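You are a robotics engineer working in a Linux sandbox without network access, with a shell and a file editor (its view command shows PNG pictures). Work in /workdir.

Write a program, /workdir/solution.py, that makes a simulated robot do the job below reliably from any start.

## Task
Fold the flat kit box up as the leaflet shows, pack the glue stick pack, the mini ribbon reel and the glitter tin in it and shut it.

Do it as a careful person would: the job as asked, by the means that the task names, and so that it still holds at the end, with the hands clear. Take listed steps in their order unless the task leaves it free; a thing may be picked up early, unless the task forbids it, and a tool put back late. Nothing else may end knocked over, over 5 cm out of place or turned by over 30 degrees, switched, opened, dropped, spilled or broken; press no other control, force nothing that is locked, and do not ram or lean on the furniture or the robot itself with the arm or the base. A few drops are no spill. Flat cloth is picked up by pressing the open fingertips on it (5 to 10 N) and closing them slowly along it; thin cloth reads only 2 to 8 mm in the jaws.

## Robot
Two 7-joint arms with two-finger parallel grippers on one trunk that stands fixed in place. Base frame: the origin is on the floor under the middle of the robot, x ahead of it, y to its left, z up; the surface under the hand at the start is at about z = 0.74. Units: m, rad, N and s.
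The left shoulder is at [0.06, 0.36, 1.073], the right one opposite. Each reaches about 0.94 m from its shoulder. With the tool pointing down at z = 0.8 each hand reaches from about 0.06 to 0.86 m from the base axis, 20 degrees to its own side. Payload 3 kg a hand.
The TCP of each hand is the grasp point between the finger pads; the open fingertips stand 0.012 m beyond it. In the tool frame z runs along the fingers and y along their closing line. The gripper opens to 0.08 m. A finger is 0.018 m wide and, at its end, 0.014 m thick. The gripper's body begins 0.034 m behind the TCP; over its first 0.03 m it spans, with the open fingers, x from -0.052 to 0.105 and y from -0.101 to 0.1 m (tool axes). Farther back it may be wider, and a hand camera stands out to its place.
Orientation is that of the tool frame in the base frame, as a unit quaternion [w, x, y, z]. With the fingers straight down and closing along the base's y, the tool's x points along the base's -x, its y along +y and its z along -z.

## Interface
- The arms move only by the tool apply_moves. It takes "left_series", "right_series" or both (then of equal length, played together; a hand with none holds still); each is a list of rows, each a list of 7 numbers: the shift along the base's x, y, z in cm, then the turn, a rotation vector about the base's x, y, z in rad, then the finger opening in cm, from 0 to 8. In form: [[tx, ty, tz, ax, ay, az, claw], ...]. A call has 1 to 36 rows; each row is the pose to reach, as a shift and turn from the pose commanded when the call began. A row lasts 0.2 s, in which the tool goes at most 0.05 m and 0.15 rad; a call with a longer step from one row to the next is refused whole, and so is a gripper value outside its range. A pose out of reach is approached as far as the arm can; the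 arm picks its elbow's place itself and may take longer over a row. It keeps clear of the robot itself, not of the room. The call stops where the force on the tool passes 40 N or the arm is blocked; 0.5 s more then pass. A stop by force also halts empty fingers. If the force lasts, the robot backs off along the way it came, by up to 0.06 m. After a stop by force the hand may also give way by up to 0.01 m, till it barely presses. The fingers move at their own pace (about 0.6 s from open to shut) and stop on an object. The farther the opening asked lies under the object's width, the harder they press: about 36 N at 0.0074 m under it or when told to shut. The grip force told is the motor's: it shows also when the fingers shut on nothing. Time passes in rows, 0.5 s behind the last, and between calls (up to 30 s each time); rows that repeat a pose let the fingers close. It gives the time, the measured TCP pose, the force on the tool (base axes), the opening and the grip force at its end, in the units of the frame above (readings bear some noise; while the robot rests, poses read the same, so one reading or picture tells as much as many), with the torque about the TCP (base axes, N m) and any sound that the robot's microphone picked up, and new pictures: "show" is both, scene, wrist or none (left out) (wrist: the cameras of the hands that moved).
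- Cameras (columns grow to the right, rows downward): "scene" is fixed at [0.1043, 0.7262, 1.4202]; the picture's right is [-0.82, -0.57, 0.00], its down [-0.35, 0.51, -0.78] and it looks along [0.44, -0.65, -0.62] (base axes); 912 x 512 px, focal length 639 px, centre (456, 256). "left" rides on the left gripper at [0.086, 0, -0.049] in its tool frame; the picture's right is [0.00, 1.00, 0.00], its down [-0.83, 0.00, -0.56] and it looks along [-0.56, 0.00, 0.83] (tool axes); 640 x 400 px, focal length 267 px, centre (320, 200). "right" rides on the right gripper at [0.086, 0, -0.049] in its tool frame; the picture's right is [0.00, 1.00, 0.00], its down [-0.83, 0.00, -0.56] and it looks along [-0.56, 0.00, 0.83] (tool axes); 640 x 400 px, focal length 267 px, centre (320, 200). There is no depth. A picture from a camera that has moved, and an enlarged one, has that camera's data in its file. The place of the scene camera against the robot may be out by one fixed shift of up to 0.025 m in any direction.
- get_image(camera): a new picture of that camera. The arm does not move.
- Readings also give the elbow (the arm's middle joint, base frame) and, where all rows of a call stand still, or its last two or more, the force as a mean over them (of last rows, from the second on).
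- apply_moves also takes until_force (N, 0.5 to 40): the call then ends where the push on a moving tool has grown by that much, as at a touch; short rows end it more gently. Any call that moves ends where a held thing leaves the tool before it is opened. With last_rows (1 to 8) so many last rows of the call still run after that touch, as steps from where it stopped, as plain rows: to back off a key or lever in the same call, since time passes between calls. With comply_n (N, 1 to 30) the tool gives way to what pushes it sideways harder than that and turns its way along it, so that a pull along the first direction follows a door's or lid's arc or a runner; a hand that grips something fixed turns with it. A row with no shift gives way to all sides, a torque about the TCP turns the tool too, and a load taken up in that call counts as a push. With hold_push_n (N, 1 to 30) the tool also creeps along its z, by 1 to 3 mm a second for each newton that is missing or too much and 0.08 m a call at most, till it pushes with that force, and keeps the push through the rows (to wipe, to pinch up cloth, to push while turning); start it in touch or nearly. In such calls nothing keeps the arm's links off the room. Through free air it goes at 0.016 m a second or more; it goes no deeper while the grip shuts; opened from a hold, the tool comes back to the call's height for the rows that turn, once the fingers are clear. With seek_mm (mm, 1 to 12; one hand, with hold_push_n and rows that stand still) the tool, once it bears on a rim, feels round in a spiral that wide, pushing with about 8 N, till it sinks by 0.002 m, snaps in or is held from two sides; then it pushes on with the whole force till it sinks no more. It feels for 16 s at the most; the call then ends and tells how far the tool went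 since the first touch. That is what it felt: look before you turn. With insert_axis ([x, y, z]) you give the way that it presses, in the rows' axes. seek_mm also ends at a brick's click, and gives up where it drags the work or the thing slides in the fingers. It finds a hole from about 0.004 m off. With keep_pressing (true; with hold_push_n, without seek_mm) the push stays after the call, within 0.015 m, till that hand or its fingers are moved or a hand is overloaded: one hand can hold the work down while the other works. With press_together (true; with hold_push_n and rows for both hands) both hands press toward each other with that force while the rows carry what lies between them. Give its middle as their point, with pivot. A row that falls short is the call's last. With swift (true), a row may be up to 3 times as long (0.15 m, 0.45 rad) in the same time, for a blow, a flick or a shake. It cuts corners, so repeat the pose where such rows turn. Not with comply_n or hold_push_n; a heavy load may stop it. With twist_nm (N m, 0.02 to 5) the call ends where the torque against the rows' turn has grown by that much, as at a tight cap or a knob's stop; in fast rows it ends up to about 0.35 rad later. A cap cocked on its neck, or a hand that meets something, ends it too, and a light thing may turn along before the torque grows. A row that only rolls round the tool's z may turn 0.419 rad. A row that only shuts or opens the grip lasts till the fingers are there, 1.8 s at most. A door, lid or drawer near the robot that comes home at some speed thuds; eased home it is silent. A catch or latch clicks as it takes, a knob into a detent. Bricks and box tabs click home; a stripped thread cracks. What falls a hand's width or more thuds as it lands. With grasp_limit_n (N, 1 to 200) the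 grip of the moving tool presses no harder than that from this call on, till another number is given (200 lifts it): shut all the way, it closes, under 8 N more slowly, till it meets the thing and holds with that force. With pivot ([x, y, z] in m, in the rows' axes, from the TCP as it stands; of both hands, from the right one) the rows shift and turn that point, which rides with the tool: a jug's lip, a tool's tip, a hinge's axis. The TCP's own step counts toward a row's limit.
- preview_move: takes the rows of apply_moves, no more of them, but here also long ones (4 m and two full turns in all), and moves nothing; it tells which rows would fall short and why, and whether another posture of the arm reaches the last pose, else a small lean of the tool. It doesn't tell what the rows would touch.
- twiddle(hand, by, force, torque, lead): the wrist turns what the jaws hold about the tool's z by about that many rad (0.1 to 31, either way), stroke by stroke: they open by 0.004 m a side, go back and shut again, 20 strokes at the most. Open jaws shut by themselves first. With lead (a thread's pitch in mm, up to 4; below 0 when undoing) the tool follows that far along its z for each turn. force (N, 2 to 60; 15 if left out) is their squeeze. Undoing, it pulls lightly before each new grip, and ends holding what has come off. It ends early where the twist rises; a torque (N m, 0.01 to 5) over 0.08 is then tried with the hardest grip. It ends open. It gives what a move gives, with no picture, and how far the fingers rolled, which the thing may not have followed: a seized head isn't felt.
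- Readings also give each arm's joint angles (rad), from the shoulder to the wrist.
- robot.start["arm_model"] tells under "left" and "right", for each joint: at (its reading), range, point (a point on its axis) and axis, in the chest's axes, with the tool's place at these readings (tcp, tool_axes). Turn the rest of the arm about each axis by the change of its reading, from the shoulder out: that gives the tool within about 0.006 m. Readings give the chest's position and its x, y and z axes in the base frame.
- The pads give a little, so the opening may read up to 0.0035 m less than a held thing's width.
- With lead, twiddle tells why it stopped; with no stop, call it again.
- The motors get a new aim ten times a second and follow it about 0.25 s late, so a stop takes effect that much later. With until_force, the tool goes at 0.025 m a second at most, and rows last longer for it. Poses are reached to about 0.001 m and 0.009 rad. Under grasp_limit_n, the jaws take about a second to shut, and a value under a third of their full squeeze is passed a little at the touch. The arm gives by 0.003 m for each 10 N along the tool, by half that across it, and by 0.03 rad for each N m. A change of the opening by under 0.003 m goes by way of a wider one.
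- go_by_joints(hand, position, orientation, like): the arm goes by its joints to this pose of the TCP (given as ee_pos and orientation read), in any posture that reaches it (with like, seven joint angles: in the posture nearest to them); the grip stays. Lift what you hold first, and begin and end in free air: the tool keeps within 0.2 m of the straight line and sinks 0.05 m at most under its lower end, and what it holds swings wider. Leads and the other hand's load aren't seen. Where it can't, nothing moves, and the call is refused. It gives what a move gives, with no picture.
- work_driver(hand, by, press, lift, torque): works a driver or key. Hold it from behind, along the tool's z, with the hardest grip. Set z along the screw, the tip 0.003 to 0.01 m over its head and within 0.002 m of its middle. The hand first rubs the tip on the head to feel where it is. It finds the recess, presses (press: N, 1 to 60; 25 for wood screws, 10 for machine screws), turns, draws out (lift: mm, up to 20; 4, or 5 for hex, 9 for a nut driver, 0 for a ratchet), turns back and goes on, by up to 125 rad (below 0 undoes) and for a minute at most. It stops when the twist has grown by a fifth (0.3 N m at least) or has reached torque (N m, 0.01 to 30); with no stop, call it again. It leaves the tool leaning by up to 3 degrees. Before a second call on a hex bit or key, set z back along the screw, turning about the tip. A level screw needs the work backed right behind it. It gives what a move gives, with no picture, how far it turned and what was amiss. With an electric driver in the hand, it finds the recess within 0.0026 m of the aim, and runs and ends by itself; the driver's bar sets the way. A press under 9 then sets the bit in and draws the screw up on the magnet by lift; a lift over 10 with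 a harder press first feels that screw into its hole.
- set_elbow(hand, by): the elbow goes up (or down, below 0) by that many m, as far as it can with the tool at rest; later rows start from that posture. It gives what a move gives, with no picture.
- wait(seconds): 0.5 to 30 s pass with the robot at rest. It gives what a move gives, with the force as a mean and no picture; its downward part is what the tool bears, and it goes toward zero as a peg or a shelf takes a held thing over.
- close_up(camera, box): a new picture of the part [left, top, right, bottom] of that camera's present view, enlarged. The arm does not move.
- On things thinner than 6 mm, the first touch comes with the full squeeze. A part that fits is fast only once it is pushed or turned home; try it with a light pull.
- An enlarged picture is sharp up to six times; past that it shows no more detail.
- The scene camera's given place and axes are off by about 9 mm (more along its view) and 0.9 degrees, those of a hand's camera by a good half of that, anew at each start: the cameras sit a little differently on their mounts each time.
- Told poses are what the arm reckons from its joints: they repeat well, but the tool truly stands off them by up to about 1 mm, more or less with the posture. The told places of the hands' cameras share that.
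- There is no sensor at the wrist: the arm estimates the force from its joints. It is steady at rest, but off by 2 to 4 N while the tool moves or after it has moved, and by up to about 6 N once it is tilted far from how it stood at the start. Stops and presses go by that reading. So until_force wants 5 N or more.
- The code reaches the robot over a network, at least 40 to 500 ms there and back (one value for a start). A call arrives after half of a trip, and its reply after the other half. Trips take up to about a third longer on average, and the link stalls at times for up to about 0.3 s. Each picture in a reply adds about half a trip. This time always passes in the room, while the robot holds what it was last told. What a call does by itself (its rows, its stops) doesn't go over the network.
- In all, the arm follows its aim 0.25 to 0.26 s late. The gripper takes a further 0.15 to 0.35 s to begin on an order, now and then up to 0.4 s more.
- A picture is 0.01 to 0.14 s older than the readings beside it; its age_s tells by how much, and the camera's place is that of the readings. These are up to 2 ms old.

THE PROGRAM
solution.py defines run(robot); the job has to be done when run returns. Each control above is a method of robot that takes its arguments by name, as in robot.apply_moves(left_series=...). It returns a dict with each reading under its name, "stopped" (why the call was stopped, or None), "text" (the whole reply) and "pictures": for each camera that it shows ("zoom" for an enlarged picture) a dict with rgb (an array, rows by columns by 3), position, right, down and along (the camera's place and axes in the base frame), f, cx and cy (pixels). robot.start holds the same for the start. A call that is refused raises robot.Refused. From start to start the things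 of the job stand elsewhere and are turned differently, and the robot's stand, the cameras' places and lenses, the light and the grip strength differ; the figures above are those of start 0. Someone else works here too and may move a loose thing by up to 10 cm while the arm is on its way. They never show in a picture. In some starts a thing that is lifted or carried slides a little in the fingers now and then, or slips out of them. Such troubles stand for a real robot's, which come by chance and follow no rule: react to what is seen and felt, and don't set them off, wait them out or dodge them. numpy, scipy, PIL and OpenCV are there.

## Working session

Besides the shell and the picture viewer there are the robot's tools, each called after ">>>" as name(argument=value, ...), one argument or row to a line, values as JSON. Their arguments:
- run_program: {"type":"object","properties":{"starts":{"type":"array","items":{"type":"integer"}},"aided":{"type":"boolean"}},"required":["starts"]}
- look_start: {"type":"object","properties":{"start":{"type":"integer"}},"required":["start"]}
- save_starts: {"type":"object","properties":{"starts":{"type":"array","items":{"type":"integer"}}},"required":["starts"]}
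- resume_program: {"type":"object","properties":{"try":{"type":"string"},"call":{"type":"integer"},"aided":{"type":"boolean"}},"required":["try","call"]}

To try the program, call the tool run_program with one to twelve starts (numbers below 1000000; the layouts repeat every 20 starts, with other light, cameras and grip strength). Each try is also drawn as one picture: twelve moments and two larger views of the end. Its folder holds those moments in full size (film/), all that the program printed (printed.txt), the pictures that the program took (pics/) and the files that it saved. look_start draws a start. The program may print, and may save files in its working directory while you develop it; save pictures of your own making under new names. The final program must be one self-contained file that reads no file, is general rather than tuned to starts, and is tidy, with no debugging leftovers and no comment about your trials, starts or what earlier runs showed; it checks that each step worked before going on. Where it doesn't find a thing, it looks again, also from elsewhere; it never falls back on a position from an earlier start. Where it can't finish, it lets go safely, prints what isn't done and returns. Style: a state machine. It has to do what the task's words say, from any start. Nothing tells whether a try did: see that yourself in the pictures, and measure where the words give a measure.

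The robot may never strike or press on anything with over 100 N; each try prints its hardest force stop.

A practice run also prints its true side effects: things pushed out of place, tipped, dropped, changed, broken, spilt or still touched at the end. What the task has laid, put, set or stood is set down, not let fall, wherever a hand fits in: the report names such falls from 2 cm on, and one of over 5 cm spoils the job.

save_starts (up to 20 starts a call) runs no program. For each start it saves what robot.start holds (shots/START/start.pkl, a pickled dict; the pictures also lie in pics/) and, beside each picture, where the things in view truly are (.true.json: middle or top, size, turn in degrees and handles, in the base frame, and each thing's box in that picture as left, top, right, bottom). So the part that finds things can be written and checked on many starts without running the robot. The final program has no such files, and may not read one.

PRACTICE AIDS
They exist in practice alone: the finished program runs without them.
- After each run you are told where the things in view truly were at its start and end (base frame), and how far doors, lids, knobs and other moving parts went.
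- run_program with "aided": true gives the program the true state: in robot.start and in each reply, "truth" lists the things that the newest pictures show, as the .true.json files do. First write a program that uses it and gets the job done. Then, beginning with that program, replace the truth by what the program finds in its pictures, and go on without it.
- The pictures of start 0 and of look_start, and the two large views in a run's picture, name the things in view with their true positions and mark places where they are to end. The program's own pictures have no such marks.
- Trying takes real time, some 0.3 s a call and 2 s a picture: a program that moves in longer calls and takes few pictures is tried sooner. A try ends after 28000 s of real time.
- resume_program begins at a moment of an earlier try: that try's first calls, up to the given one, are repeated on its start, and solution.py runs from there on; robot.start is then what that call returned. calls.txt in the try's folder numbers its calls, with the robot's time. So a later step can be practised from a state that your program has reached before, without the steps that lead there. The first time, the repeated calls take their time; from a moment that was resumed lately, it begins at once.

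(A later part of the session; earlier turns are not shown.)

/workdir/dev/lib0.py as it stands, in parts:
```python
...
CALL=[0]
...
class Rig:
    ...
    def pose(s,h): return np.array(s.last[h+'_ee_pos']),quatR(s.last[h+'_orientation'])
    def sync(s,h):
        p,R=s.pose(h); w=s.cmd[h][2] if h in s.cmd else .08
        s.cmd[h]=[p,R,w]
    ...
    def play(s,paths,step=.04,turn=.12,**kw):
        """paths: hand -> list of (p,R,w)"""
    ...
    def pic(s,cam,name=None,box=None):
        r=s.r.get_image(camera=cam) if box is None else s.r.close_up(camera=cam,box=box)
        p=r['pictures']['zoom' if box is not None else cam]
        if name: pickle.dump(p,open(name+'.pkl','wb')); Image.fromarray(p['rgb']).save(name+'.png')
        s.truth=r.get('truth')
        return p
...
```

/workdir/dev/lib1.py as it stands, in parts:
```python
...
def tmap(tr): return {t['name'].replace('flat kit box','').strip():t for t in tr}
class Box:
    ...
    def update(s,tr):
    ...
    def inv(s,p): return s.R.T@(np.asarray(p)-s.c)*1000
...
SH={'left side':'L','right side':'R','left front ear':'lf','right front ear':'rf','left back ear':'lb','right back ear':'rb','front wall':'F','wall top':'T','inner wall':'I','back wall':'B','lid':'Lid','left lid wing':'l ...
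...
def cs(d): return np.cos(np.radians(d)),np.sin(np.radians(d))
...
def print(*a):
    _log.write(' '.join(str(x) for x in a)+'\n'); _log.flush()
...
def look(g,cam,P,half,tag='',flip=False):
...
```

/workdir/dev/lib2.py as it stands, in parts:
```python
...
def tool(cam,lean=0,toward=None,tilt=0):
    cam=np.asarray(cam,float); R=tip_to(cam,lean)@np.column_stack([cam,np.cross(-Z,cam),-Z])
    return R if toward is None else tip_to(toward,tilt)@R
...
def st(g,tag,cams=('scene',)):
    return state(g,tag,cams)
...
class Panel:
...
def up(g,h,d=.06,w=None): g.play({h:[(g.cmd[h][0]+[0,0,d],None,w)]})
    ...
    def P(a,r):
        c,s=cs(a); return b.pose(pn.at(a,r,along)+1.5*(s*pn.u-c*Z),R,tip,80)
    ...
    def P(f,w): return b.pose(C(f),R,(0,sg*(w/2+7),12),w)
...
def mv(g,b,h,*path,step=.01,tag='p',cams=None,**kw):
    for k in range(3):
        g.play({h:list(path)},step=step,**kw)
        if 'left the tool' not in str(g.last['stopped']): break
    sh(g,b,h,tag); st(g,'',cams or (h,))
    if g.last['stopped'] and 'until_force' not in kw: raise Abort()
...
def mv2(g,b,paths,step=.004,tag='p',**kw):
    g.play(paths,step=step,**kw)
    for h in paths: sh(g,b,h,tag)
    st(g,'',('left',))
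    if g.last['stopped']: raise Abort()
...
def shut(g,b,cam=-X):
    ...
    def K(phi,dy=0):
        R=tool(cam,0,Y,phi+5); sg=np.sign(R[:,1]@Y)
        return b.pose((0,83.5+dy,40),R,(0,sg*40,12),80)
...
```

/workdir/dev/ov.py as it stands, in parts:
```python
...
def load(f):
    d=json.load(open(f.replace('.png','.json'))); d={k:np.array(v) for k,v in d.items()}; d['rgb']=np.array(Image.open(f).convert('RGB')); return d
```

```bash
cd /workdir; cat >> dev/lib2.py <<'EOF'
CUR=[None]
def state(g,tag='',cams=('scene',),name=None):
    T={}; tr=[]
    for c in cams:
        g.pic(c,name); T.update(tmap(g.truth)); tr+=g.truth
    g.T=T; d=''
    if CUR[0] is not None and '' in T:
        n=Box(tr); d='d(%.0f,%.0f,%.1f)'%(*CUR[0].inv(n.c)[:2],np.degrees(n.yaw-CUR[0].yaw))
    print('##',CALL[0],tag,'t%s'%T.get('',{}).get('tilt'),d,' '.join(f"{v}={T[k]['now']:.0f}" for k,v in SH.items() if k in T))
    return T
def getbox(g,cams=('left','right','scene')):
    T=[]
    for c in cams: g.pic(c); T+=g.truth
    CUR[0]=Box(T); return CUR[0]
def shut2(g,b,cam=-X,lean=30,r=23):
    h='left'
    def K(phi,dy=0):
        R=tool(cam,0,Y,phi+3.5); sg=np.sign(R[:,1]@Y)
        return b.pose((0,83.5+dy,40),R,(0,sg*40,12),80)
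    g.play({'right':[(g.cmd['right'][0]+[0,0,.009],),(g.cmd['right'][0]+b.R@[0,-.07,.012],)]}); g.sync('right'); st(g,'free',('right',))
    mv(g,b,h,K(35),(None,),step=.015,cams=('left','right'))
    mv(g,b,h,K(27),(None,),step=.015,cams=('left','right'))
    def Fp(phi,fl,r=r,out=0):
        H=np.array([0,81.5-152.5*cs(phi)[0],46.5+152.5*cs(phi)[1]]); c,sn=cs(phi-fl)
        return b.pose(H+r*np.array([0,-c,sn])+(1.5+out)*np.array([0,sn,c]),tool(-Y,lean),(-8.5,0,12),70)
    Q=lambda y,z: b.pose((0,y,z),tool(-Y,lean),(-8.5,0,12),70)
    mv(g,b,'right',Q(-150,75),Q(-135,135),Fp(27,45,r,12),step=.02)
    for ph,fl in ((26,60),(24,75),(21,90),(17,98),(13,100)):
        mv2(g,b,{'right':[Fp(ph,fl),(None,)],h:[K(ph),(None,)]},step=.005); st(g,'',('right',))
    for ph in (11,9):
        mv(g,b,h,K(ph),(None,),step=.003,cams=('right',))
    look(g,'right',b.P(0,-60,50),.12,'in')
    mv(g,b,'right',Q(-90,66),Q(-140,100))
    for ph in (6,2,0,-1.5):
        mv(g,b,h,K(ph),(None,),step=.003,cams=('right',))
    g.play({h:[K(0,5),K(5,8)]}); up(g,h,.08); st(g,'end',('right','left'))
    g.last=g.r.wait(seconds=20); st(g,'waited',('right','left'))
    look(g,'scene',b.P(0,0,40),.2,'end'); look(g,'right',b.P(0,-60,50),.12,'end')
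EOF
cat > dev/p27.py <<'EOF'
def main(robot):
    g=Rig(robot); b=getbox(g); print(b.c)
    shut2(g,b)
EOF
dev/mk dev/p27.py
```

```text
(no output)
```

>>> resume_program(
  try="061_start1",
  call=393,
  aided=true,
)

```text
start 1: the program ran to its end; ended at 599 s after 53 calls; force stops 0; side effects: kit box lid is still touched; picture: runs/062_start1/film.png
truly, at the start (base frame, m): flat kit box middle [0.463, 0.198, 0.741], turned -1.0 degrees; glue stick pack middle [0.617, -0.156, 0.752], turned 163.0 degrees; flat kit box inside top [0.463, 0.2, 0.743], turned -1.0 degrees; mini ribbon reel middle [0.581, -0.303, 0.753], turned 174.0 degrees; glitter tin middle [0.567, -0.217, 0.753], turned 149.0 degrees; box leaflet middle [0.797, 0.219, 0.873], turned -96.0 degrees; order tray middle [0.59, -0.226, 0.746], turned 159.0 degrees; flat kit box right side middle [0.572, 0.197, 0.741], turned to 0.0 degrees (shut 90.0, open 0.0); flat kit box right back ear middle [0.572, 0.301, 0.741], turned to 0.0 degrees (shut 90.0, open 0.0); flat kit box right front ear middle [0.57, 0.091, 0.741], turned to -0.0 degrees (shut 90.0, open 0.0); flat kit box back wall middle [0.464, 0.303, 0.741], turned to -0.0 degrees (shut 90.0, open 0.0); flat kit box front wall middle [0.461, 0.094, 0.741], turned to -0.0 degrees (shut 90.0, open 0.0); flat kit box right lid wing middle [0.564, 0.404, 0.741], turned to 0.0 degrees (shut 90.0, open 0.0); flat kit box wall top middle [0.461, 0.068, 0.741], turned to -0.0 degrees (shut 90.0, open 0.0); flat kit box inner wall middle [0.461, 0.043, 0.741], turned to -0.0 degrees (shut 90.0, open 0.0); purple t-shirt middle [0.832, -0.255, 0.776], its own corners (two of the hem, then the upper outer ends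) [[0.832, -0.175, 0.742], [0.843, -0.248, 0.742], [0.74, -0.302, 0.741], [0.915, -0.2, 0.741]], the middle of its top edge [0.819, -0.337, 0.745], 19% lying open
truly, at the end (base frame, m): flat kit box middle [0.43, 0.274, 0.741], turned 1.0 degrees; glue stick pack middle [0.617, -0.156, 0.752], turned 163.0 degrees; flat kit box lid middle [0.429, 0.312, 0.839], turned to 60.2 degrees (shut 90.0, open 0.0); flat kit box wall top middle [0.432, 0.195, 0.786], turned to 91.8 degrees (shut 90.0, open 0.0); flat kit box lid flap middle [0.431, 0.241, 0.9], turned to 17.9 degrees (shut 90.0, open 0.0); flat kit box right lid wing middle [0.511, 0.299, 0.828], turned to 91.2 degrees (shut 90.0, open 0.0); flat kit box left lid wing middle [0.348, 0.296, 0.828], turned to 90.5 degrees (shut 90.0, open 0.0); flat kit box front wall middle [0.432, 0.192, 0.764], turned to 89.4 degrees (shut 90.0, open 0.0); flat kit box inner wall middle [0.431, 0.199, 0.764], turned to 87.3 degrees (shut 90.0, open 0.0); flat kit box back wall middle [0.429, 0.361, 0.763], turned to 75.3 degrees (shut 90.0, open 0.0); flat kit box left front ear middle [0.374, 0.194, 0.764], turned to 89.6 degrees (shut 90.0, open 0.0); flat kit box right back ear middle [0.49, 0.353, 0.764], turned to 88.7 degrees (shut 90.0, open 0.0); flat kit box left back ear middle [0.368, 0.351, 0.764], turned to 88.7 degrees (shut 90.0, open 0.0); flat kit box right side middle [0.517, 0.275, 0.764], turned to 90.4 degrees (shut 90.0, open 0.0); flat kit box left side middle [0.344, 0.272, 0.764], turned to 90.3 degrees (shut 90.0, open 0.0); box leaflet middle [0.797, 0.219, 0.873], turned -96.0 degrees
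truly, parts that move: flat kit box right side turns from 90 (shut) to 0 (open) degrees: 0 at the start, 0 to 90.6 on the way, 90.4 at the end; flat kit box right back ear turns from 90 (shut) to 0 (open) degrees: 0 at the start, 0 to 90.5 on the way, 88.7 at the end; flat kit box right front ear turns from 90 (shut) to 0 (open) degrees: -0 at the start, -0 to -0 on the way, -0 at the end; flat kit box back wall turns from 90 (shut) to 0 (open) degrees: -0 at the start, -0 to 90.6 on the way, 75.3 at the end; flat kit box front wall turns from 90 (shut) to 0 (open) degrees: -0 at the start, -0 to 90.1 on the way, 89.4 at the end; flat kit box right lid wing turns from 90 (shut) to 0 (open) degrees: 0 at the start, 0 to 91.6 on the way, 91.2 at the end; flat kit box wall top turns from 90 (shut) to 0 (open) degrees: -0 at the start, -0 to 92 on the way, 91.8 at the end; flat kit box inner wall turns from 90 (shut) to 0 (open) degrees: -0 at the start, -0 to 87.6 on the way, 87.3 at the end
```

```bash
cd /workdir; dev/lg 170
```

```text
[0.4299 0.2816 0.74 ] ## 5 free t0 d(-0,-3,-0.1) B=91 Lid=44 lw=91 rw=92 fl=48
p l [0.3 51.4 65.6] e [0.3 -0.7 0.7] F [0.7 -0.2 2.9] w 80.0 0.1 ## 8 t0 d(-0,-9,-0.1) B=91 Lid=51 lw=91 rw=92 fl=48
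p l [0.1 48.7 60.3] e [0.1 -0.4 0.1] F [1.4 0.7 2.5] w 80.0 0.7 ## 11 t0 d(-1,-11,-0.1) B=91 Lid=60 lw=90 rw=92 fl=48
p r [-0.1 -88. 117.4] e [-0.1 -0.2 0.2] F [-0.4 -1.6 2.6] w 70.2 0.1 ## 13 t0 d(-1,-12,0.0) B=91 Lid=59 lw=90 rw=92 fl=52
p r [0.5 -83.6 97.9] e [0.4 -0.7 0.4] F [-0.1 -0.7 3.4] w 70.2 0.1
p l [0.4 48. 59.5] e [0.4 -0.8 -0.1] F [-0.1 0. 1.5] w 79.8 0.0 ## 15 t0 d(-0,-1,-0.1) B=90 Lid=65 lw=90 rw=92 fl=55 ## 16 t0 d(-0,-1,-0.1) B=90 Lid=65 lw=90 rw=92 fl=55
p r [0.3 -81.3 87.8] e [0.3 -0.5 0.5] F [-0.2 -0.9 3.6] w 70.2 0.0
p l [0.3 48. 58.4] e [0.3 -0.1 -0. ] F [0.8 2.5 0.5] w 80.0 0.9 ## 18 t0 d(-0,0,-0.1) B=90 Lid=68 lw=90 rw=92 fl=69 ## 19 t0 d(-0,0,-0.1) B=90 Lid=68 lw=90 rw=92 fl=69
p r [0.8 -80. 76.7] e [0.8 -2.1 0.7] F [-2.1 -4.1 3.3] w 70.3 0.1
p l [0.6 47.7 56.5] e [0.6 0.6 -0.1] F [1.4 4.2 -0.3] w 80.0 0.9 ## 21 t0 d(-0,1,0.0) B=90 Lid=72 lw=90 rw=92 fl=80 ## 22 t0 d(-0,1,0.0) B=90 Lid=72 lw=90 rw=92 fl=80
p r [1.1 -78.8 64.8] e [1.1 -2. 0.5] F [0.3 -4.7 3.1] w 70.3 0.7
p l [0.9 46.5 53.9] e [0.9 0.4 -0. ] F [0.9 5.5 -0.6] w 80.0 0.7 ## 24 t0 d(0,0,-0.1) B=89 Lid=76 lw=90 rw=92 fl=90 ## 25 t0 d(0,0,-0.1) B=89 Lid=76 lw=90 rw=92 fl=90
p r [1.3 -80. 57.6] e [1.3 -2.8 3.9] F [-1.3 -7.4 8.3] w 70.2 0.0
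p l [0.6 46.3 55. ] e [0.6 1.3 3.6] F [-4.3 5.2 11.6] w 79.4 0.1 ## 27 t0 d(0,0,-0.1) B=90 Lid=76 lw=90 rw=92 fl=91 ## 28 t0 d(0,0,-0.1) B=90 Lid=76 lw=90 rw=92 fl=92
p l [1.3 45.9 56. ] e [1.2 1.3 6. ] F [-4.8 7.8 17.1] w 79.4 0.0 ## 30 t0 d(0,0,-0.1) B=91 Lid=75 lw=90 rw=92 fl=93
p l [1.3 45.6 56.6] e [1.3 1.6 7.8] F [-8.3 10.4 24.1] w 79.3 0.1 ## 32 t0 d(1,0,-0.3) B=91 Lid=75 lw=90 rw=92 fl=94 ## 33 in t0 B=91 Lid=75 lw=90 rw=92 fl=94
p r [0.2 -148.1 95.9] e [0.1 -0.7 0.2] F [0.2 0.4 0.8] w 70.2 0.0 ## 35 t0 d(1,-1,-0.1) B=90 Lid=83 lw=90 rw=92 fl=53
p l [0.6 43.8 47. ] e [0.6 -0.2 0.4] F [0.1 -0.3 2.2] w 79.7 0.1 ## 37 t0 d(1,-1,-0.3) B=91 Lid=85 lw=90 rw=92 fl=43
p l [0.9 43.6 47. ] e [0.9 -0. 3.1] F [-3.6 3.2 12. ] w 79.3 0.0 ## 39 t0 d(1,-1,-0.1) B=91 Lid=87 lw=90 rw=92 fl=22
p l [1.1 43.5 47. ] e [1.1 0.1 4.6] F [-4.6 2.1 15.7] w 79.4 0.0 ## 41 t0 d(1,-1,-0.1) B=91 Lid=88 lw=90 rw=92 fl=10
p l [1.3 43.6 47.4] e [1.3 0.2 6. ] F [-4.6 2.9 18.2] w 79.2 0.1 ## 43 t0 d(1,-1,-0.1) B=91 Lid=88 lw=90 rw=92 ## 47 end t0 d(0,-8,0.2) B=75 Lid=60 lw=90 rw=92 fl=18 ## 50 waited t0 d(0,-8,0.2) B=75 Lid=60 lw=90 rw=91 fl=18 ## 52 end t0 B=75 Lid=60 lw=90 rw=91 fl=18 ## 53 end t0 B=75 Lid=60 lw=90 rw=91 fl=18
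446 598.6 s close_up
```

```bash
cd /workdir; python3 - <<'EOF'
s=open('dev/lib2.py').read()
s=s.replace("R=tool(cam,0,Y,phi+3.5)","R=tool(cam,0,Y,phi+5)")
s=s.replace("for ph,fl in ((26,60),(24,75),(21,90),(17,98),(13,100)):","for ph,fl in ((25,65),(23,85),(20,100),(17,108),(14,109)):")
open('dev/lib2.py','w').write(s)
EOF
dev/mk dev/p27.py
```

```text
(no output)
```

>>> resume_program(
  try="061_start1",
  call=393,
  aided=true,
)

```text
start 1: the program ran to its end; ended at 598 s after 53 calls; force stops 0; side effects: none; picture: runs/063_start1/film.png
truly, at the start (base frame, m): flat kit box middle [0.463, 0.198, 0.741], turned -1.0 degrees; glue stick pack middle [0.617, -0.156, 0.752], turned 163.0 degrees; flat kit box inside top [0.463, 0.2, 0.743], turned -1.0 degrees; mini ribbon reel middle [0.581, -0.303, 0.753], turned 174.0 degrees; glitter tin middle [0.567, -0.217, 0.753], turned 149.0 degrees; box leaflet middle [0.797, 0.219, 0.873], turned -96.0 degrees; order tray middle [0.59, -0.226, 0.746], turned 159.0 degrees; flat kit box right side middle [0.572, 0.197, 0.741], turned to 0.0 degrees (shut 90.0, open 0.0); flat kit box right back ear middle [0.572, 0.301, 0.741], turned to 0.0 degrees (shut 90.0, open 0.0); flat kit box right front ear middle [0.57, 0.091, 0.741], turned to -0.0 degrees (shut 90.0, open 0.0); flat kit box back wall middle [0.464, 0.303, 0.741], turned to -0.0 degrees (shut 90.0, open 0.0); flat kit box front wall middle [0.461, 0.094, 0.741], turned to -0.0 degrees (shut 90.0, open 0.0); flat kit box right lid wing middle [0.564, 0.404, 0.741], turned to 0.0 degrees (shut 90.0, open 0.0); flat kit box wall top middle [0.461, 0.068, 0.741], turned to -0.0 degrees (shut 90.0, open 0.0); flat kit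 box inner wall middle [0.461, 0.043, 0.741], turned to -0.0 degrees (shut 90.0, open 0.0); purple t-shirt middle [0.832, -0.255, 0.776], its own corners (two of the hem, then the upper outer ends) [[0.832, -0.175, 0.742], [0.843, -0.248, 0.742], [0.74, -0.302, 0.741], [0.915, -0.2, 0.741]], the middle of its top edge [0.819, -0.337, 0.745], 19% lying open
truly, at the end (base frame, m): flat kit box middle [0.429, 0.278, 0.741], turned 1.0 degrees; glue stick pack middle [0.617, -0.156, 0.752], turned 163.0 degrees; flat kit box inside top [0.429, 0.28, 0.743], turned 1.0 degrees; flat kit box wall top middle [0.43, 0.2, 0.786], turned to 91.6 degrees (shut 90.0, open 0.0); flat kit box front wall middle [0.43, 0.197, 0.764], turned to 89.4 degrees (shut 90.0, open 0.0); flat kit box lid middle [0.429, 0.285, 0.783], turned to 95.0 degrees (shut 90.0, open 0.0); flat kit box inner wall middle [0.43, 0.204, 0.764], turned to 87.6 degrees (shut 90.0, open 0.0); flat kit box lid flap middle [0.43, 0.208, 0.762], turned to 84.4 degrees (shut 90.0, open 0.0); flat kit box back wall middle [0.429, 0.361, 0.764], turned to 87.3 degrees (shut 90.0, open 0.0); flat kit box left front ear middle [0.372, 0.199, 0.764], turned to 89.6 degrees (shut 90.0, open 0.0); flat kit box left back ear middle [0.368, 0.356, 0.764], turned to 89.4 degrees (shut 90.0, open 0.0); flat kit box right lid wing middle [0.511, 0.284, 0.766], turned to 90.9 degrees (shut 90.0, open 0.0); flat kit box left lid wing middle [0.347, 0.283, 0.766], turned to 90.2 degrees (shut 90.0, open 0.0); flat kit box right side middle [0.516, 0.279, 0.764], turned to 90.4 degrees (shut 90.0, open 0.0); flat kit box left side middle [0.343, 0.278, 0.764], turned to 90.4 degrees (shut 90.0, open 0.0); box leaflet middle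 [0.797, 0.219, 0.873], turned -96.0 degrees
truly, parts that move: flat kit box right side turns from 90 (shut) to 0 (open) degrees: 0 at the start, 0 to 90.5 on the way, 90.4 at the end; flat kit box right back ear turns from 90 (shut) to 0 (open) degrees: 0 at the start, 0 to 90.4 on the way, 90.4 at the end; flat kit box right front ear turns from 90 (shut) to 0 (open) degrees: -0 at the start, -0 to -0 on the way, -0 at the end; flat kit box back wall turns from 90 (shut) to 0 (open) degrees: -0 at the start, -0 to 90.6 on the way, 87.3 at the end; flat kit box front wall turns from 90 (shut) to 0 (open) degrees: -0 at the start, -0 to 89.4 on the way, 89.4 at the end; flat kit box right lid wing turns from 90 (shut) to 0 (open) degrees: 0 at the start, 0 to 91.6 on the way, 90.9 at the end; flat kit box wall top turns from 90 (shut) to 0 (open) degrees: -0 at the start, -0 to 91.6 on the way, 91.6 at the end; flat kit box inner wall turns from 90 (shut) to 0 (open) degrees: -0 at the start, -0 to 87.6 on the way, 87.6 at the end
```

```bash
cd /workdir; dev/lg 170 | tail -17
```

```text
p l [0.2 49.3 59.8] e [0.2 0.4 -0.2] F [0.6 0.7 1.8] w 80.0 0.8 ## 15 t0 d(-0,1,-0.5) B=90 Lid=65 lw=90 rw=92 fl=62 ## 16 t0 d(-0,1,-0.5) B=90 Lid=65 lw=90 rw=92 fl=62
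p r [0.7 -79.9 82.8] e [0.6 -1.5 0.6] F [-0.5 -2.3 3.9] w 70.3 0.4
p l [0. 47.9 58.6] e [0.1 -0.4 -0.2] F [0.9 3.3 0.3] w 80.0 1.3 ## 18 t0 d(-0,1,-0.1) B=90 Lid=67 lw=90 rw=92 fl=81 ## 19 t0 d(-0,1,-0.1) B=90 Lid=67 lw=90 rw=92 fl=81
p r [0.5 -76.4 72.6] e [0.4 -1.7 0.6] F [-1.3 -4.2 3.3] w 70.2 0.0
p l [0.4 48. 57. ] e [0.4 0.7 0.1] F [0.7 4. -0.3] w 80.0 1.2 ## 21 t0 d(-0,1,-0.5) B=90 Lid=71 lw=90 rw=92 fl=94 ## 22 t0 d(-0,1,-0.3) B=90 Lid=71 lw=90 rw=92 fl=94
p r [0.9 -74.7 63.9] e [0.8 -1.9 0.1] F [-0.2 -4.5 3.1] w 70.2 0.0
p l [0.2 46.4 54.9] e [0.2 -0.1 -0.1] F [1.2 4.3 -0.5] w 80.0 1.0 ## 24 t0 d(-0,0,-0.1) B=90 Lid=74 lw=90 rw=92 fl=104 ## 25 t0 d(-0,0,-0.1) B=90 Lid=74 lw=90 rw=92 fl=104
p r [0.2 -75.1 56.5] e [0.2 -1.7 0.4] F [-0.5 -4.3 1.7] w 70.2 0.0
p l [-0.1 45.8 53. ] e [-0.1 0.1 0. ] F [-0.3 2. 0.2] w 80.0 0.2 ## 27 t0 d(-0,0,-0.3) B=89 Lid=77 lw=90 rw=92 fl=104 ## 28 t0 d(-0,0,-0.3) B=89 Lid=77 lw=90 rw=92 fl=104
p l [-0.1 45.5 51.7] e [-0.1 0.5 0.6] F [-1.3 3.6 2.3] w 80.0 0.5 ## 30 t0 d(-0,0,-0.3) B=89 Lid=80 lw=90 rw=92 fl=105
p l [0.8 45.4 50.6] e [0.8 0.6 1. ] F [-0.2 5.5 2.4] w 80.0 0.9 ## 32 t0 d(1,0,-0.3) B=88 Lid=83 lw=90 rw=92 fl=104 ## 33 in t0 B=88 Lid=83 lw=90 rw=92 fl=104
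p r [0.2 -148. 96.1] e [0.2 -0.5 0.4] F [-1. 0.2 1.7] w 70.2 0.0 ## 35 t0 d(-0,-3,-0.3) B=86 Lid=85 lw=90 rw=92 fl=91
p l [0.6 43.7 47.8] e [0.6 -0.5 0.2] F [1.4 -0.7 2.4] w 79.8 0.2 ## 37 t0 d(-0,-3,-0.3) B=87 Lid=88 lw=90 rw=91 fl=90
p l [-0. 43.5 45. ] e [-0. -0.3 0.1] F [-0.3 -1.4 0.3] w 79.7 0.0 ## 39 t0 d(-1,-3,-0.3) B=87 Lid=92 lw=90 rw=91 fl=87
p l [-0.5 42.7 44.2] e [-0.4 -0.9 0.8] F [-0.6 -1.3 0.5] w 79.8 0.0 ## 41 t0 d(-1,-3,-0.1) B=87 Lid=93 lw=90 rw=91 fl=86
p l [-0.4 43.2 42.7] e [-0.3 -0.5 0.3] F [-1.3 -1.7 2.4] w 79.8 0.0 ## 43 t0 d(-1,-3,-0.3) B=87 Lid=95 lw=90 rw=91 fl=84 ## 47 end t0 d(-1,-3,-0.3) B=87 Lid=95 lw=90 rw=91 fl=84 ## 50 waited t0 d(-1,-3,-0.3) B=87 Lid=95 lw=90 rw=91 fl=84 ## 52 end t0 B=87 Lid=95 lw=90 rw=91 fl=84 ## 53 end t0 B=87 Lid=95 lw=90 rw=91 fl=84
446 597.9 s close_up
```

View /workdir/runs/063_start1/sheet.png

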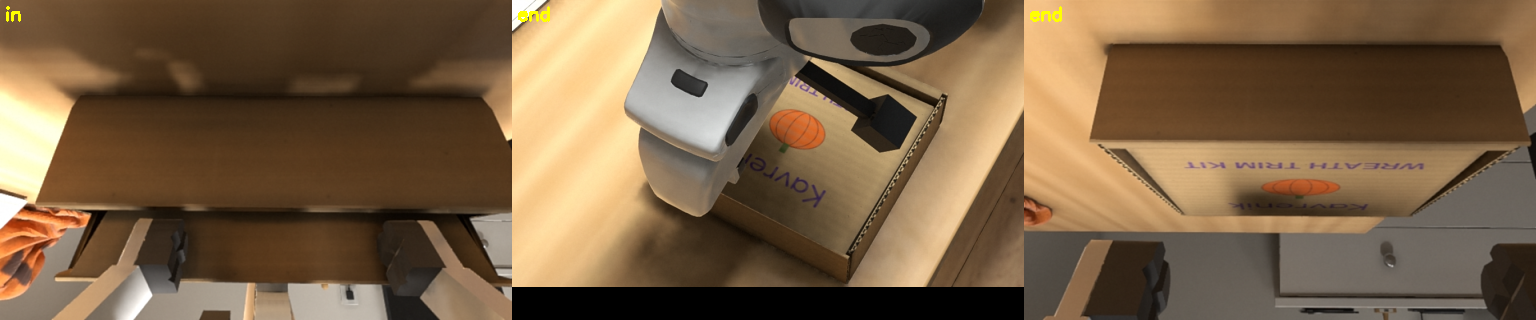

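```bash
cd /workdir; cat dev/layout.py; python3 - <<'EOF'
import json,glob
for s in range(20):
    T={}
    for f in glob.glob(f'shots/{s}/pics/*.true.json'):
        j=json.load(open(f))
        for t in (j if isinstance(j,list) else j['things']): T[t['name']]=t
    o=f'{s:2d} '
    for n,k in (('flat kit box','box'),('box leaflet','leaf'),('order tray','tray')):
        if n in T: o+=f"{k} ({T[n]['centre'][0]:.3f},{T[n]['centre'][1]:.3f}) {T[n].get('yaw')} "
    o+=' '.join(f"{n[:14]}({t['centre'][0]:.2f},{t['centre'][1]:.2f})" for n,t in T.items() if not n.startswith(('flat','box leaf','order','glue','mini','glitter')))
    print(o)
EOF
```

```text
import json,glob,numpy as np,cv2
def things(s):
    T={}
    for f in glob.glob(f'shots/{s}/pics/*.true.json'):
        for t in json.load(open(f))['things']: T[t['name']]=t
    return T
def R2(d): c,s=np.cos(np.radians(d)),np.sin(np.radians(d)); return np.array([[c,-s],[s,c]])
def rect(t): return np.array(t['centre'][:2])+(np.array([[1,1],[1,-1],[-1,-1],[-1,1]])*np.array(t['size'][:2])/2)@R2(t['yaw']).T
half=[(83,-177),(83,-133),(89,-137),(130,-137),(131,130),(89,130),(120,170),(120,258),(79,279),(68,316)]
OUT=np.array(half+[(-x,y) for x,y in half[::-1]])/1000
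if __name__=='__main__':
    tiles=[]
    for s in range(20):
        T=things(s); b=T['flat kit box']; im=np.full((300,400,3),255,np.uint8)
        px=lambda p:np.int32(np.c_[(0.8-p[:,1])*300,(1.1-p[:,0])*300])
        o=np.array(b['centre'][:2])+OUT@R2(b['yaw']).T
        cv2.polylines(im,[px(o)],True,(150,100,0),1)
        info=''
        for n,t in T.items():
            if n in('box leaflet','order tray','glue stick pack','mini ribbon reel','glitter tin'):
                cv2.polylines(im,[px(rect(t))],True,(0,0,200),1)
            if 'shirt' in n: cv2.polylines(im,[px(np.array(t['corners'])[:,:2])],True,(200,0,200),1)
        if 'box leaflet' in T:
            q=(rect(T['box leaflet'])-b['centre'][:2])@R2(b['yaw']); q=q[np.argsort(q[:,0])[:2]]*1000
            q=q[np.argsort(q[:,1])]
            info=f"leaf gap@0 {np.interp(0,q[:,1],q[:,0])-131:.0f} relyaw {T['box leaflet']['yaw']+90-b['yaw']:.0f} by {q[0,1]:.0f}..{q[1,1]:.0f}"
        if 'order tray' in T:
            q=rect(T['order tray']); P=np.vstack([np.linspace(q[i],q[(i+1)%4],30) for i in range(4)]); P=(P-b['centre'][:2])@R2(b['yaw'])*1000
            m=abs(P[:,0])<130
            if m.any(): info+=f" traygap {-177-P[m,1].max():.0f}"
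        print(s,b['centre'][:2],b['yaw'],info)
        cv2.line(im,(0,270),(400,270),(0,0,0)); cv2.line(im,(240,0),(240,300),(200,200,200)); cv2.putText(im,str(s),(5,20),0,.6,(0,0,0),2); tiles.append(im)
    cv2.imwrite('pics/layouts.png',np.vstack([np.hstack(tiles[i:i+5]) for i in range(0,20,5)])[:,:,::-1])
 0 box (0.576,0.163) -14.0 leaf (0.874,0.090) -77.0 
 1 box (0.463,0.198) -1.0 leaf (0.797,0.219) -96.0 tray (0.590,-0.226) 159.0 purple t-shirt(0.83,-0.26)
 2 box (0.544,0.270) 16.0 tray (0.575,-0.082) -93.0 purple t-shirt(0.83,-0.15)
 3 box (0.448,0.187) 24.0 leaf (0.786,0.303) -74.0 tray (0.488,-0.133) 64.0 purple t-shirt(0.78,-0.15)
 4 box (0.465,0.021) 2.0 leaf (0.721,-0.016) -103.0 tray (0.419,-0.321) -11.0 purple t-shirt(0.78,-0.35)
 5 box (0.431,0.222) 6.0 leaf (0.738,0.194) -100.0 tray (0.425,-0.208) -30.0 
 6 box (0.409,0.144) -22.0 leaf (0.797,0.138) -84.0 tray (0.533,-0.219) -176.0 purple t-shirt(0.78,-0.26)
 7 box (0.587,0.119) 1.0 tray (0.482,-0.226) -170.0 
 8 box (0.389,0.140) -34.0 tray (0.488,-0.307) 126.0 
 9 box (0.578,0.288) 3.0 tray (0.582,-0.073) -23.0 purple t-shirt(0.88,-0.15)
10 box (0.451,0.236) 16.0 leaf (0.786,0.277) -89.0 tray (0.515,-0.065) 79.0 
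11 box (0.486,0.048) 24.0 tray (0.488,-0.278) 171.0 
12 box (0.407,0.204) -27.0 leaf (0.737,0.092) -90.0 tray (0.450,-0.206) -92.0 purple t-shirt(0.78,-0.26)
13 box (0.499,0.187) -36.0 tray (0.660,-0.139) 178.0 
14 box (0.627,0.156) 0.0 tray (0.605,-0.148) 66.0 
15 box (0.462,0.210) -3.0 purple t-shirt(0.83,-0.26)
16 box (0.566,0.186) -19.0 tray (0.562,-0.194) 107.0 
17 box (0.489,0.244) 15.0 tray (0.510,-0.139) 89.0 
18 box (0.531,0.182) 21.0 tray (0.458,-0.133) -102.0 
19 box (0.423,0.216) -9.0 leaf (0.734,0.270) -91.0 tray (0.409,-0.131) 39.0 
```

View /workdir/pics/layouts.png

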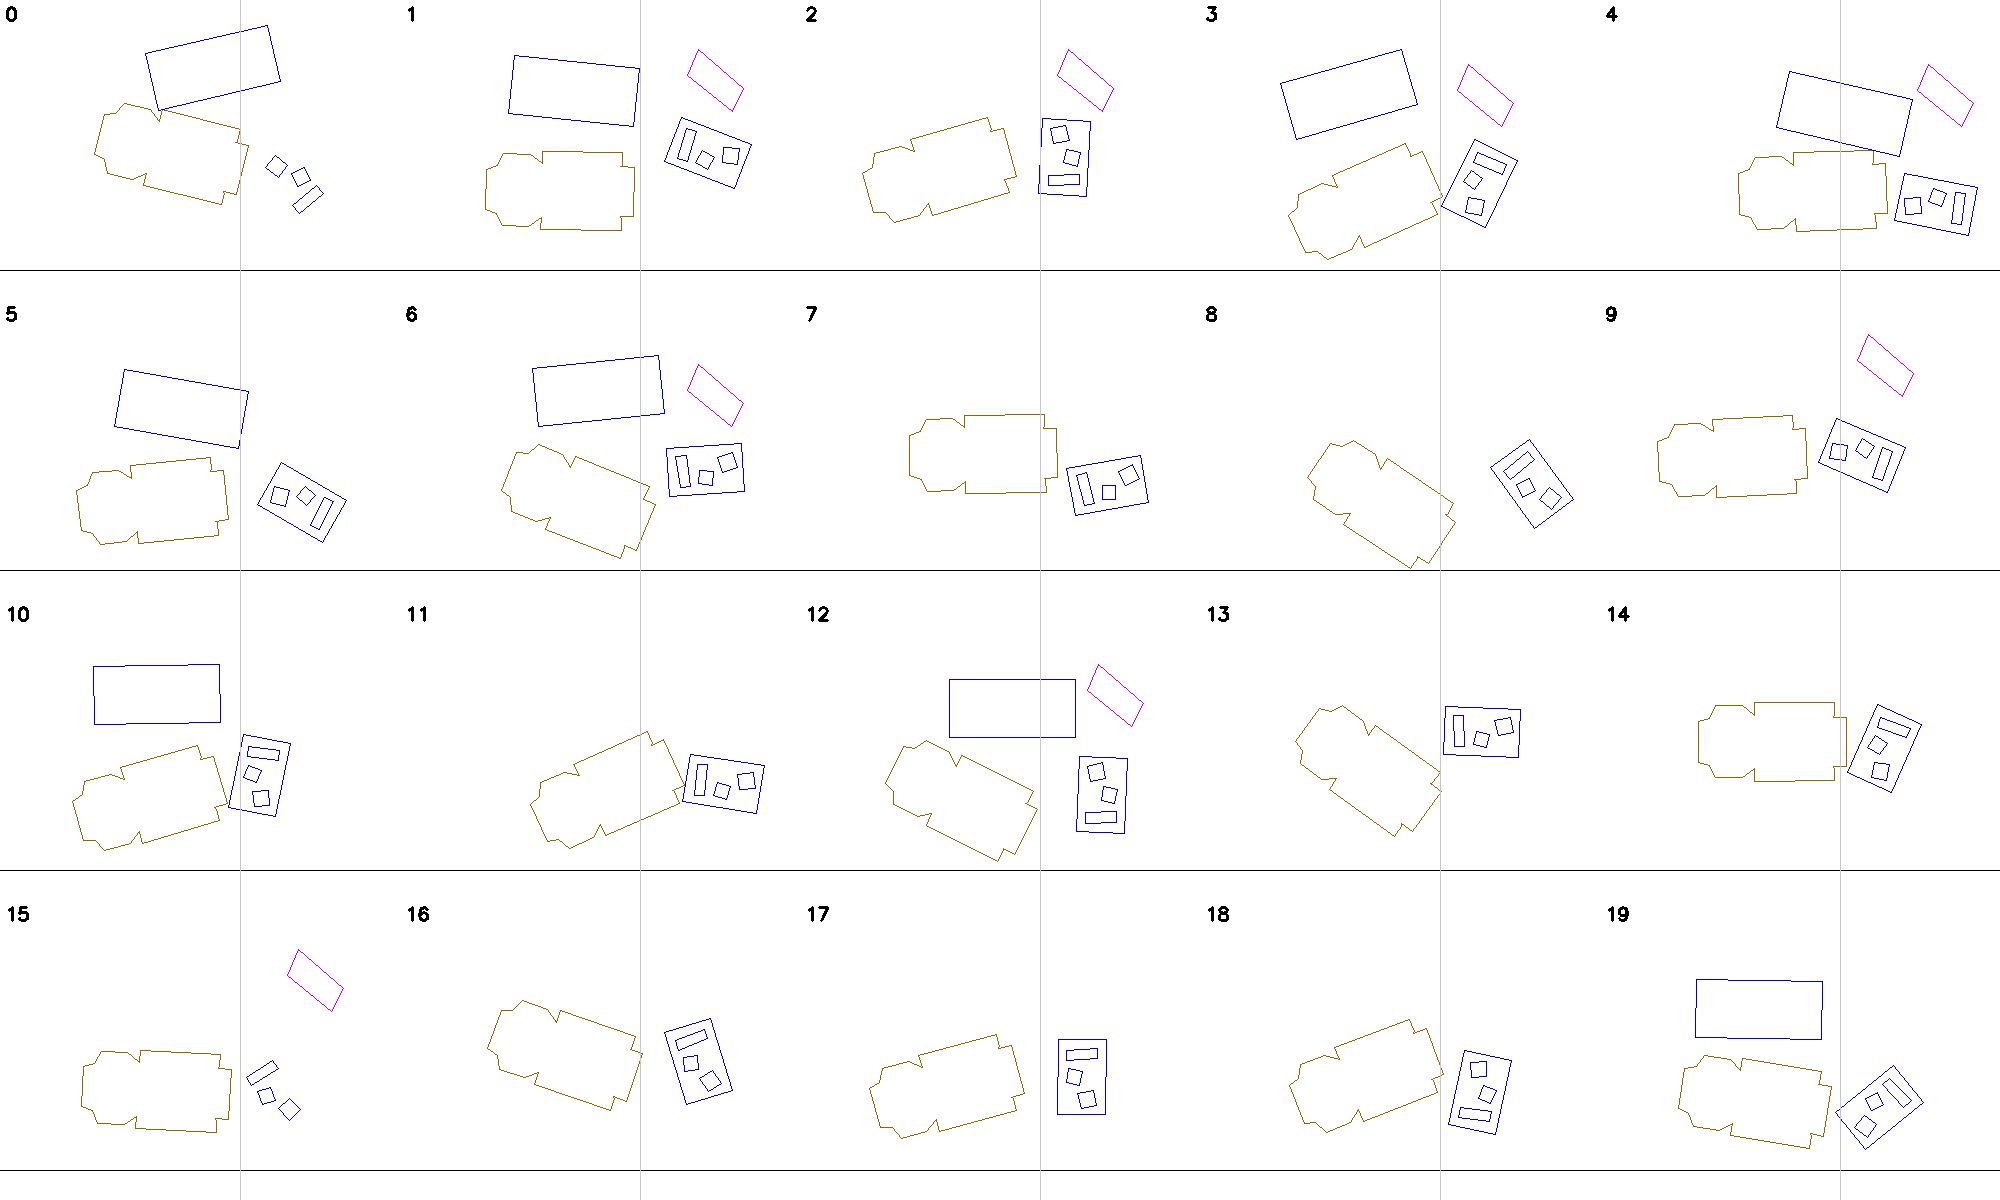

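```bash
cd /workdir; cat dev/ortho.py dev/ov.py; python3 - <<'EOF'
import json,glob,collections
S=collections.defaultdict(set)
for s in range(20):
    for f in glob.glob(f'shots/{s}/pics/*.true.json'):
        for t in json.load(open(f))['things']:
            if 'size' in t and not t['name'].startswith('flat kit box '): S[t['name']].add((tuple(t['size']),t['centre'][2]))
for k,v in S.items(): print(k,v)
import pickle,numpy as np,cv2
tiles=[]
for s in range(20):
    st=pickle.load(open(f'shots/{s}/start.pkl','rb')); P=st['pictures']
    row=[]
    for c in('scene',):
        p=P[c]; xs=np.arange(1.1,.1,-.004); ys=np.arange(1.0,-.6,-.004); G=np.stack([*np.meshgrid(xs,ys,indexing='ij'),np.full((len(xs),len(ys)),.74)],-1)
        d=G-p['position']; z=d@p['along']; u=p['cx']+p['f']*(d@p['right'])/z; v=p['cy']+p['f']*(d@p['down'])/z
        im=cv2.remap(p['rgb'],u.astype('f4'),v.astype('f4'),cv2.INTER_LINEAR); im[z<0]=0
        for x in(.2,.3,.4): cv2.line(im,(0,int((1.1-x)/.004)),(10,int((1.1-x)/.004)),(255,255,0))
        for y in(0,.3,.6): cv2.line(im,(int((1-y)/.004),0),(int((1-y)/.004),10),(255,255,0))
        cv2.putText(im,str(s),(5,20),0,.6,(255,255,0),2); tiles.append(im)
cv2.imwrite('pics/tmp.png',np.vstack([np.hstack(tiles[i:i+5]) for i in range(0,20,5)])[:,:,::-1])
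EOF
```

```text
import numpy as np, cv2, pickle
def project(pic,P):
    d=np.asarray(P,float)-pic['position']; z=d@pic['along']
    return np.stack([pic['cx']+pic['f']*(d@pic['right'])/z,pic['cy']+pic['f']*(d@pic['down'])/z],-1)
def ortho(pic,c,yaw,xr,yr,res,z):
    a=np.radians(yaw); ex=np.array([np.cos(a),np.sin(a),0]); ey=np.array([-np.sin(a),np.cos(a),0])
    X,Y=np.meshgrid(np.arange(xr[0],xr[1],res),np.arange(yr[0],yr[1],res),indexing='ij')
    P=np.array([c[0],c[1],z])+X[...,None]*ex+Y[...,None]*ey
    uv=project(pic,P).astype(np.float32)-.5
    return cv2.remap(pic['rgb'],uv[...,0],uv[...,1],cv2.INTER_CUBIC)
import sys,json,glob; sys.path.insert(0,'/workdir/dev')
from ortho import *
from PIL import Image
def load(f):
    d=json.load(open(f.replace('.png','.json'))); d={k:np.array(v) for k,v in d.items()}; d['rgb']=np.array(Image.open(f).convert('RGB')); return d
flat kit box {((0.173, 0.163, 0.003), 0.741)}
glue stick pack {((0.104, 0.034, 0.017), 0.752)}
mini ribbon reel {((0.052, 0.052, 0.018), 0.753)}
glitter tin {((0.046, 0.046, 0.018), 0.753)}
box leaflet {((0.42, 0.193, 0.265), 0.873)}
order tray {((0.16, 0.25, 0.012), 0.746)}
```

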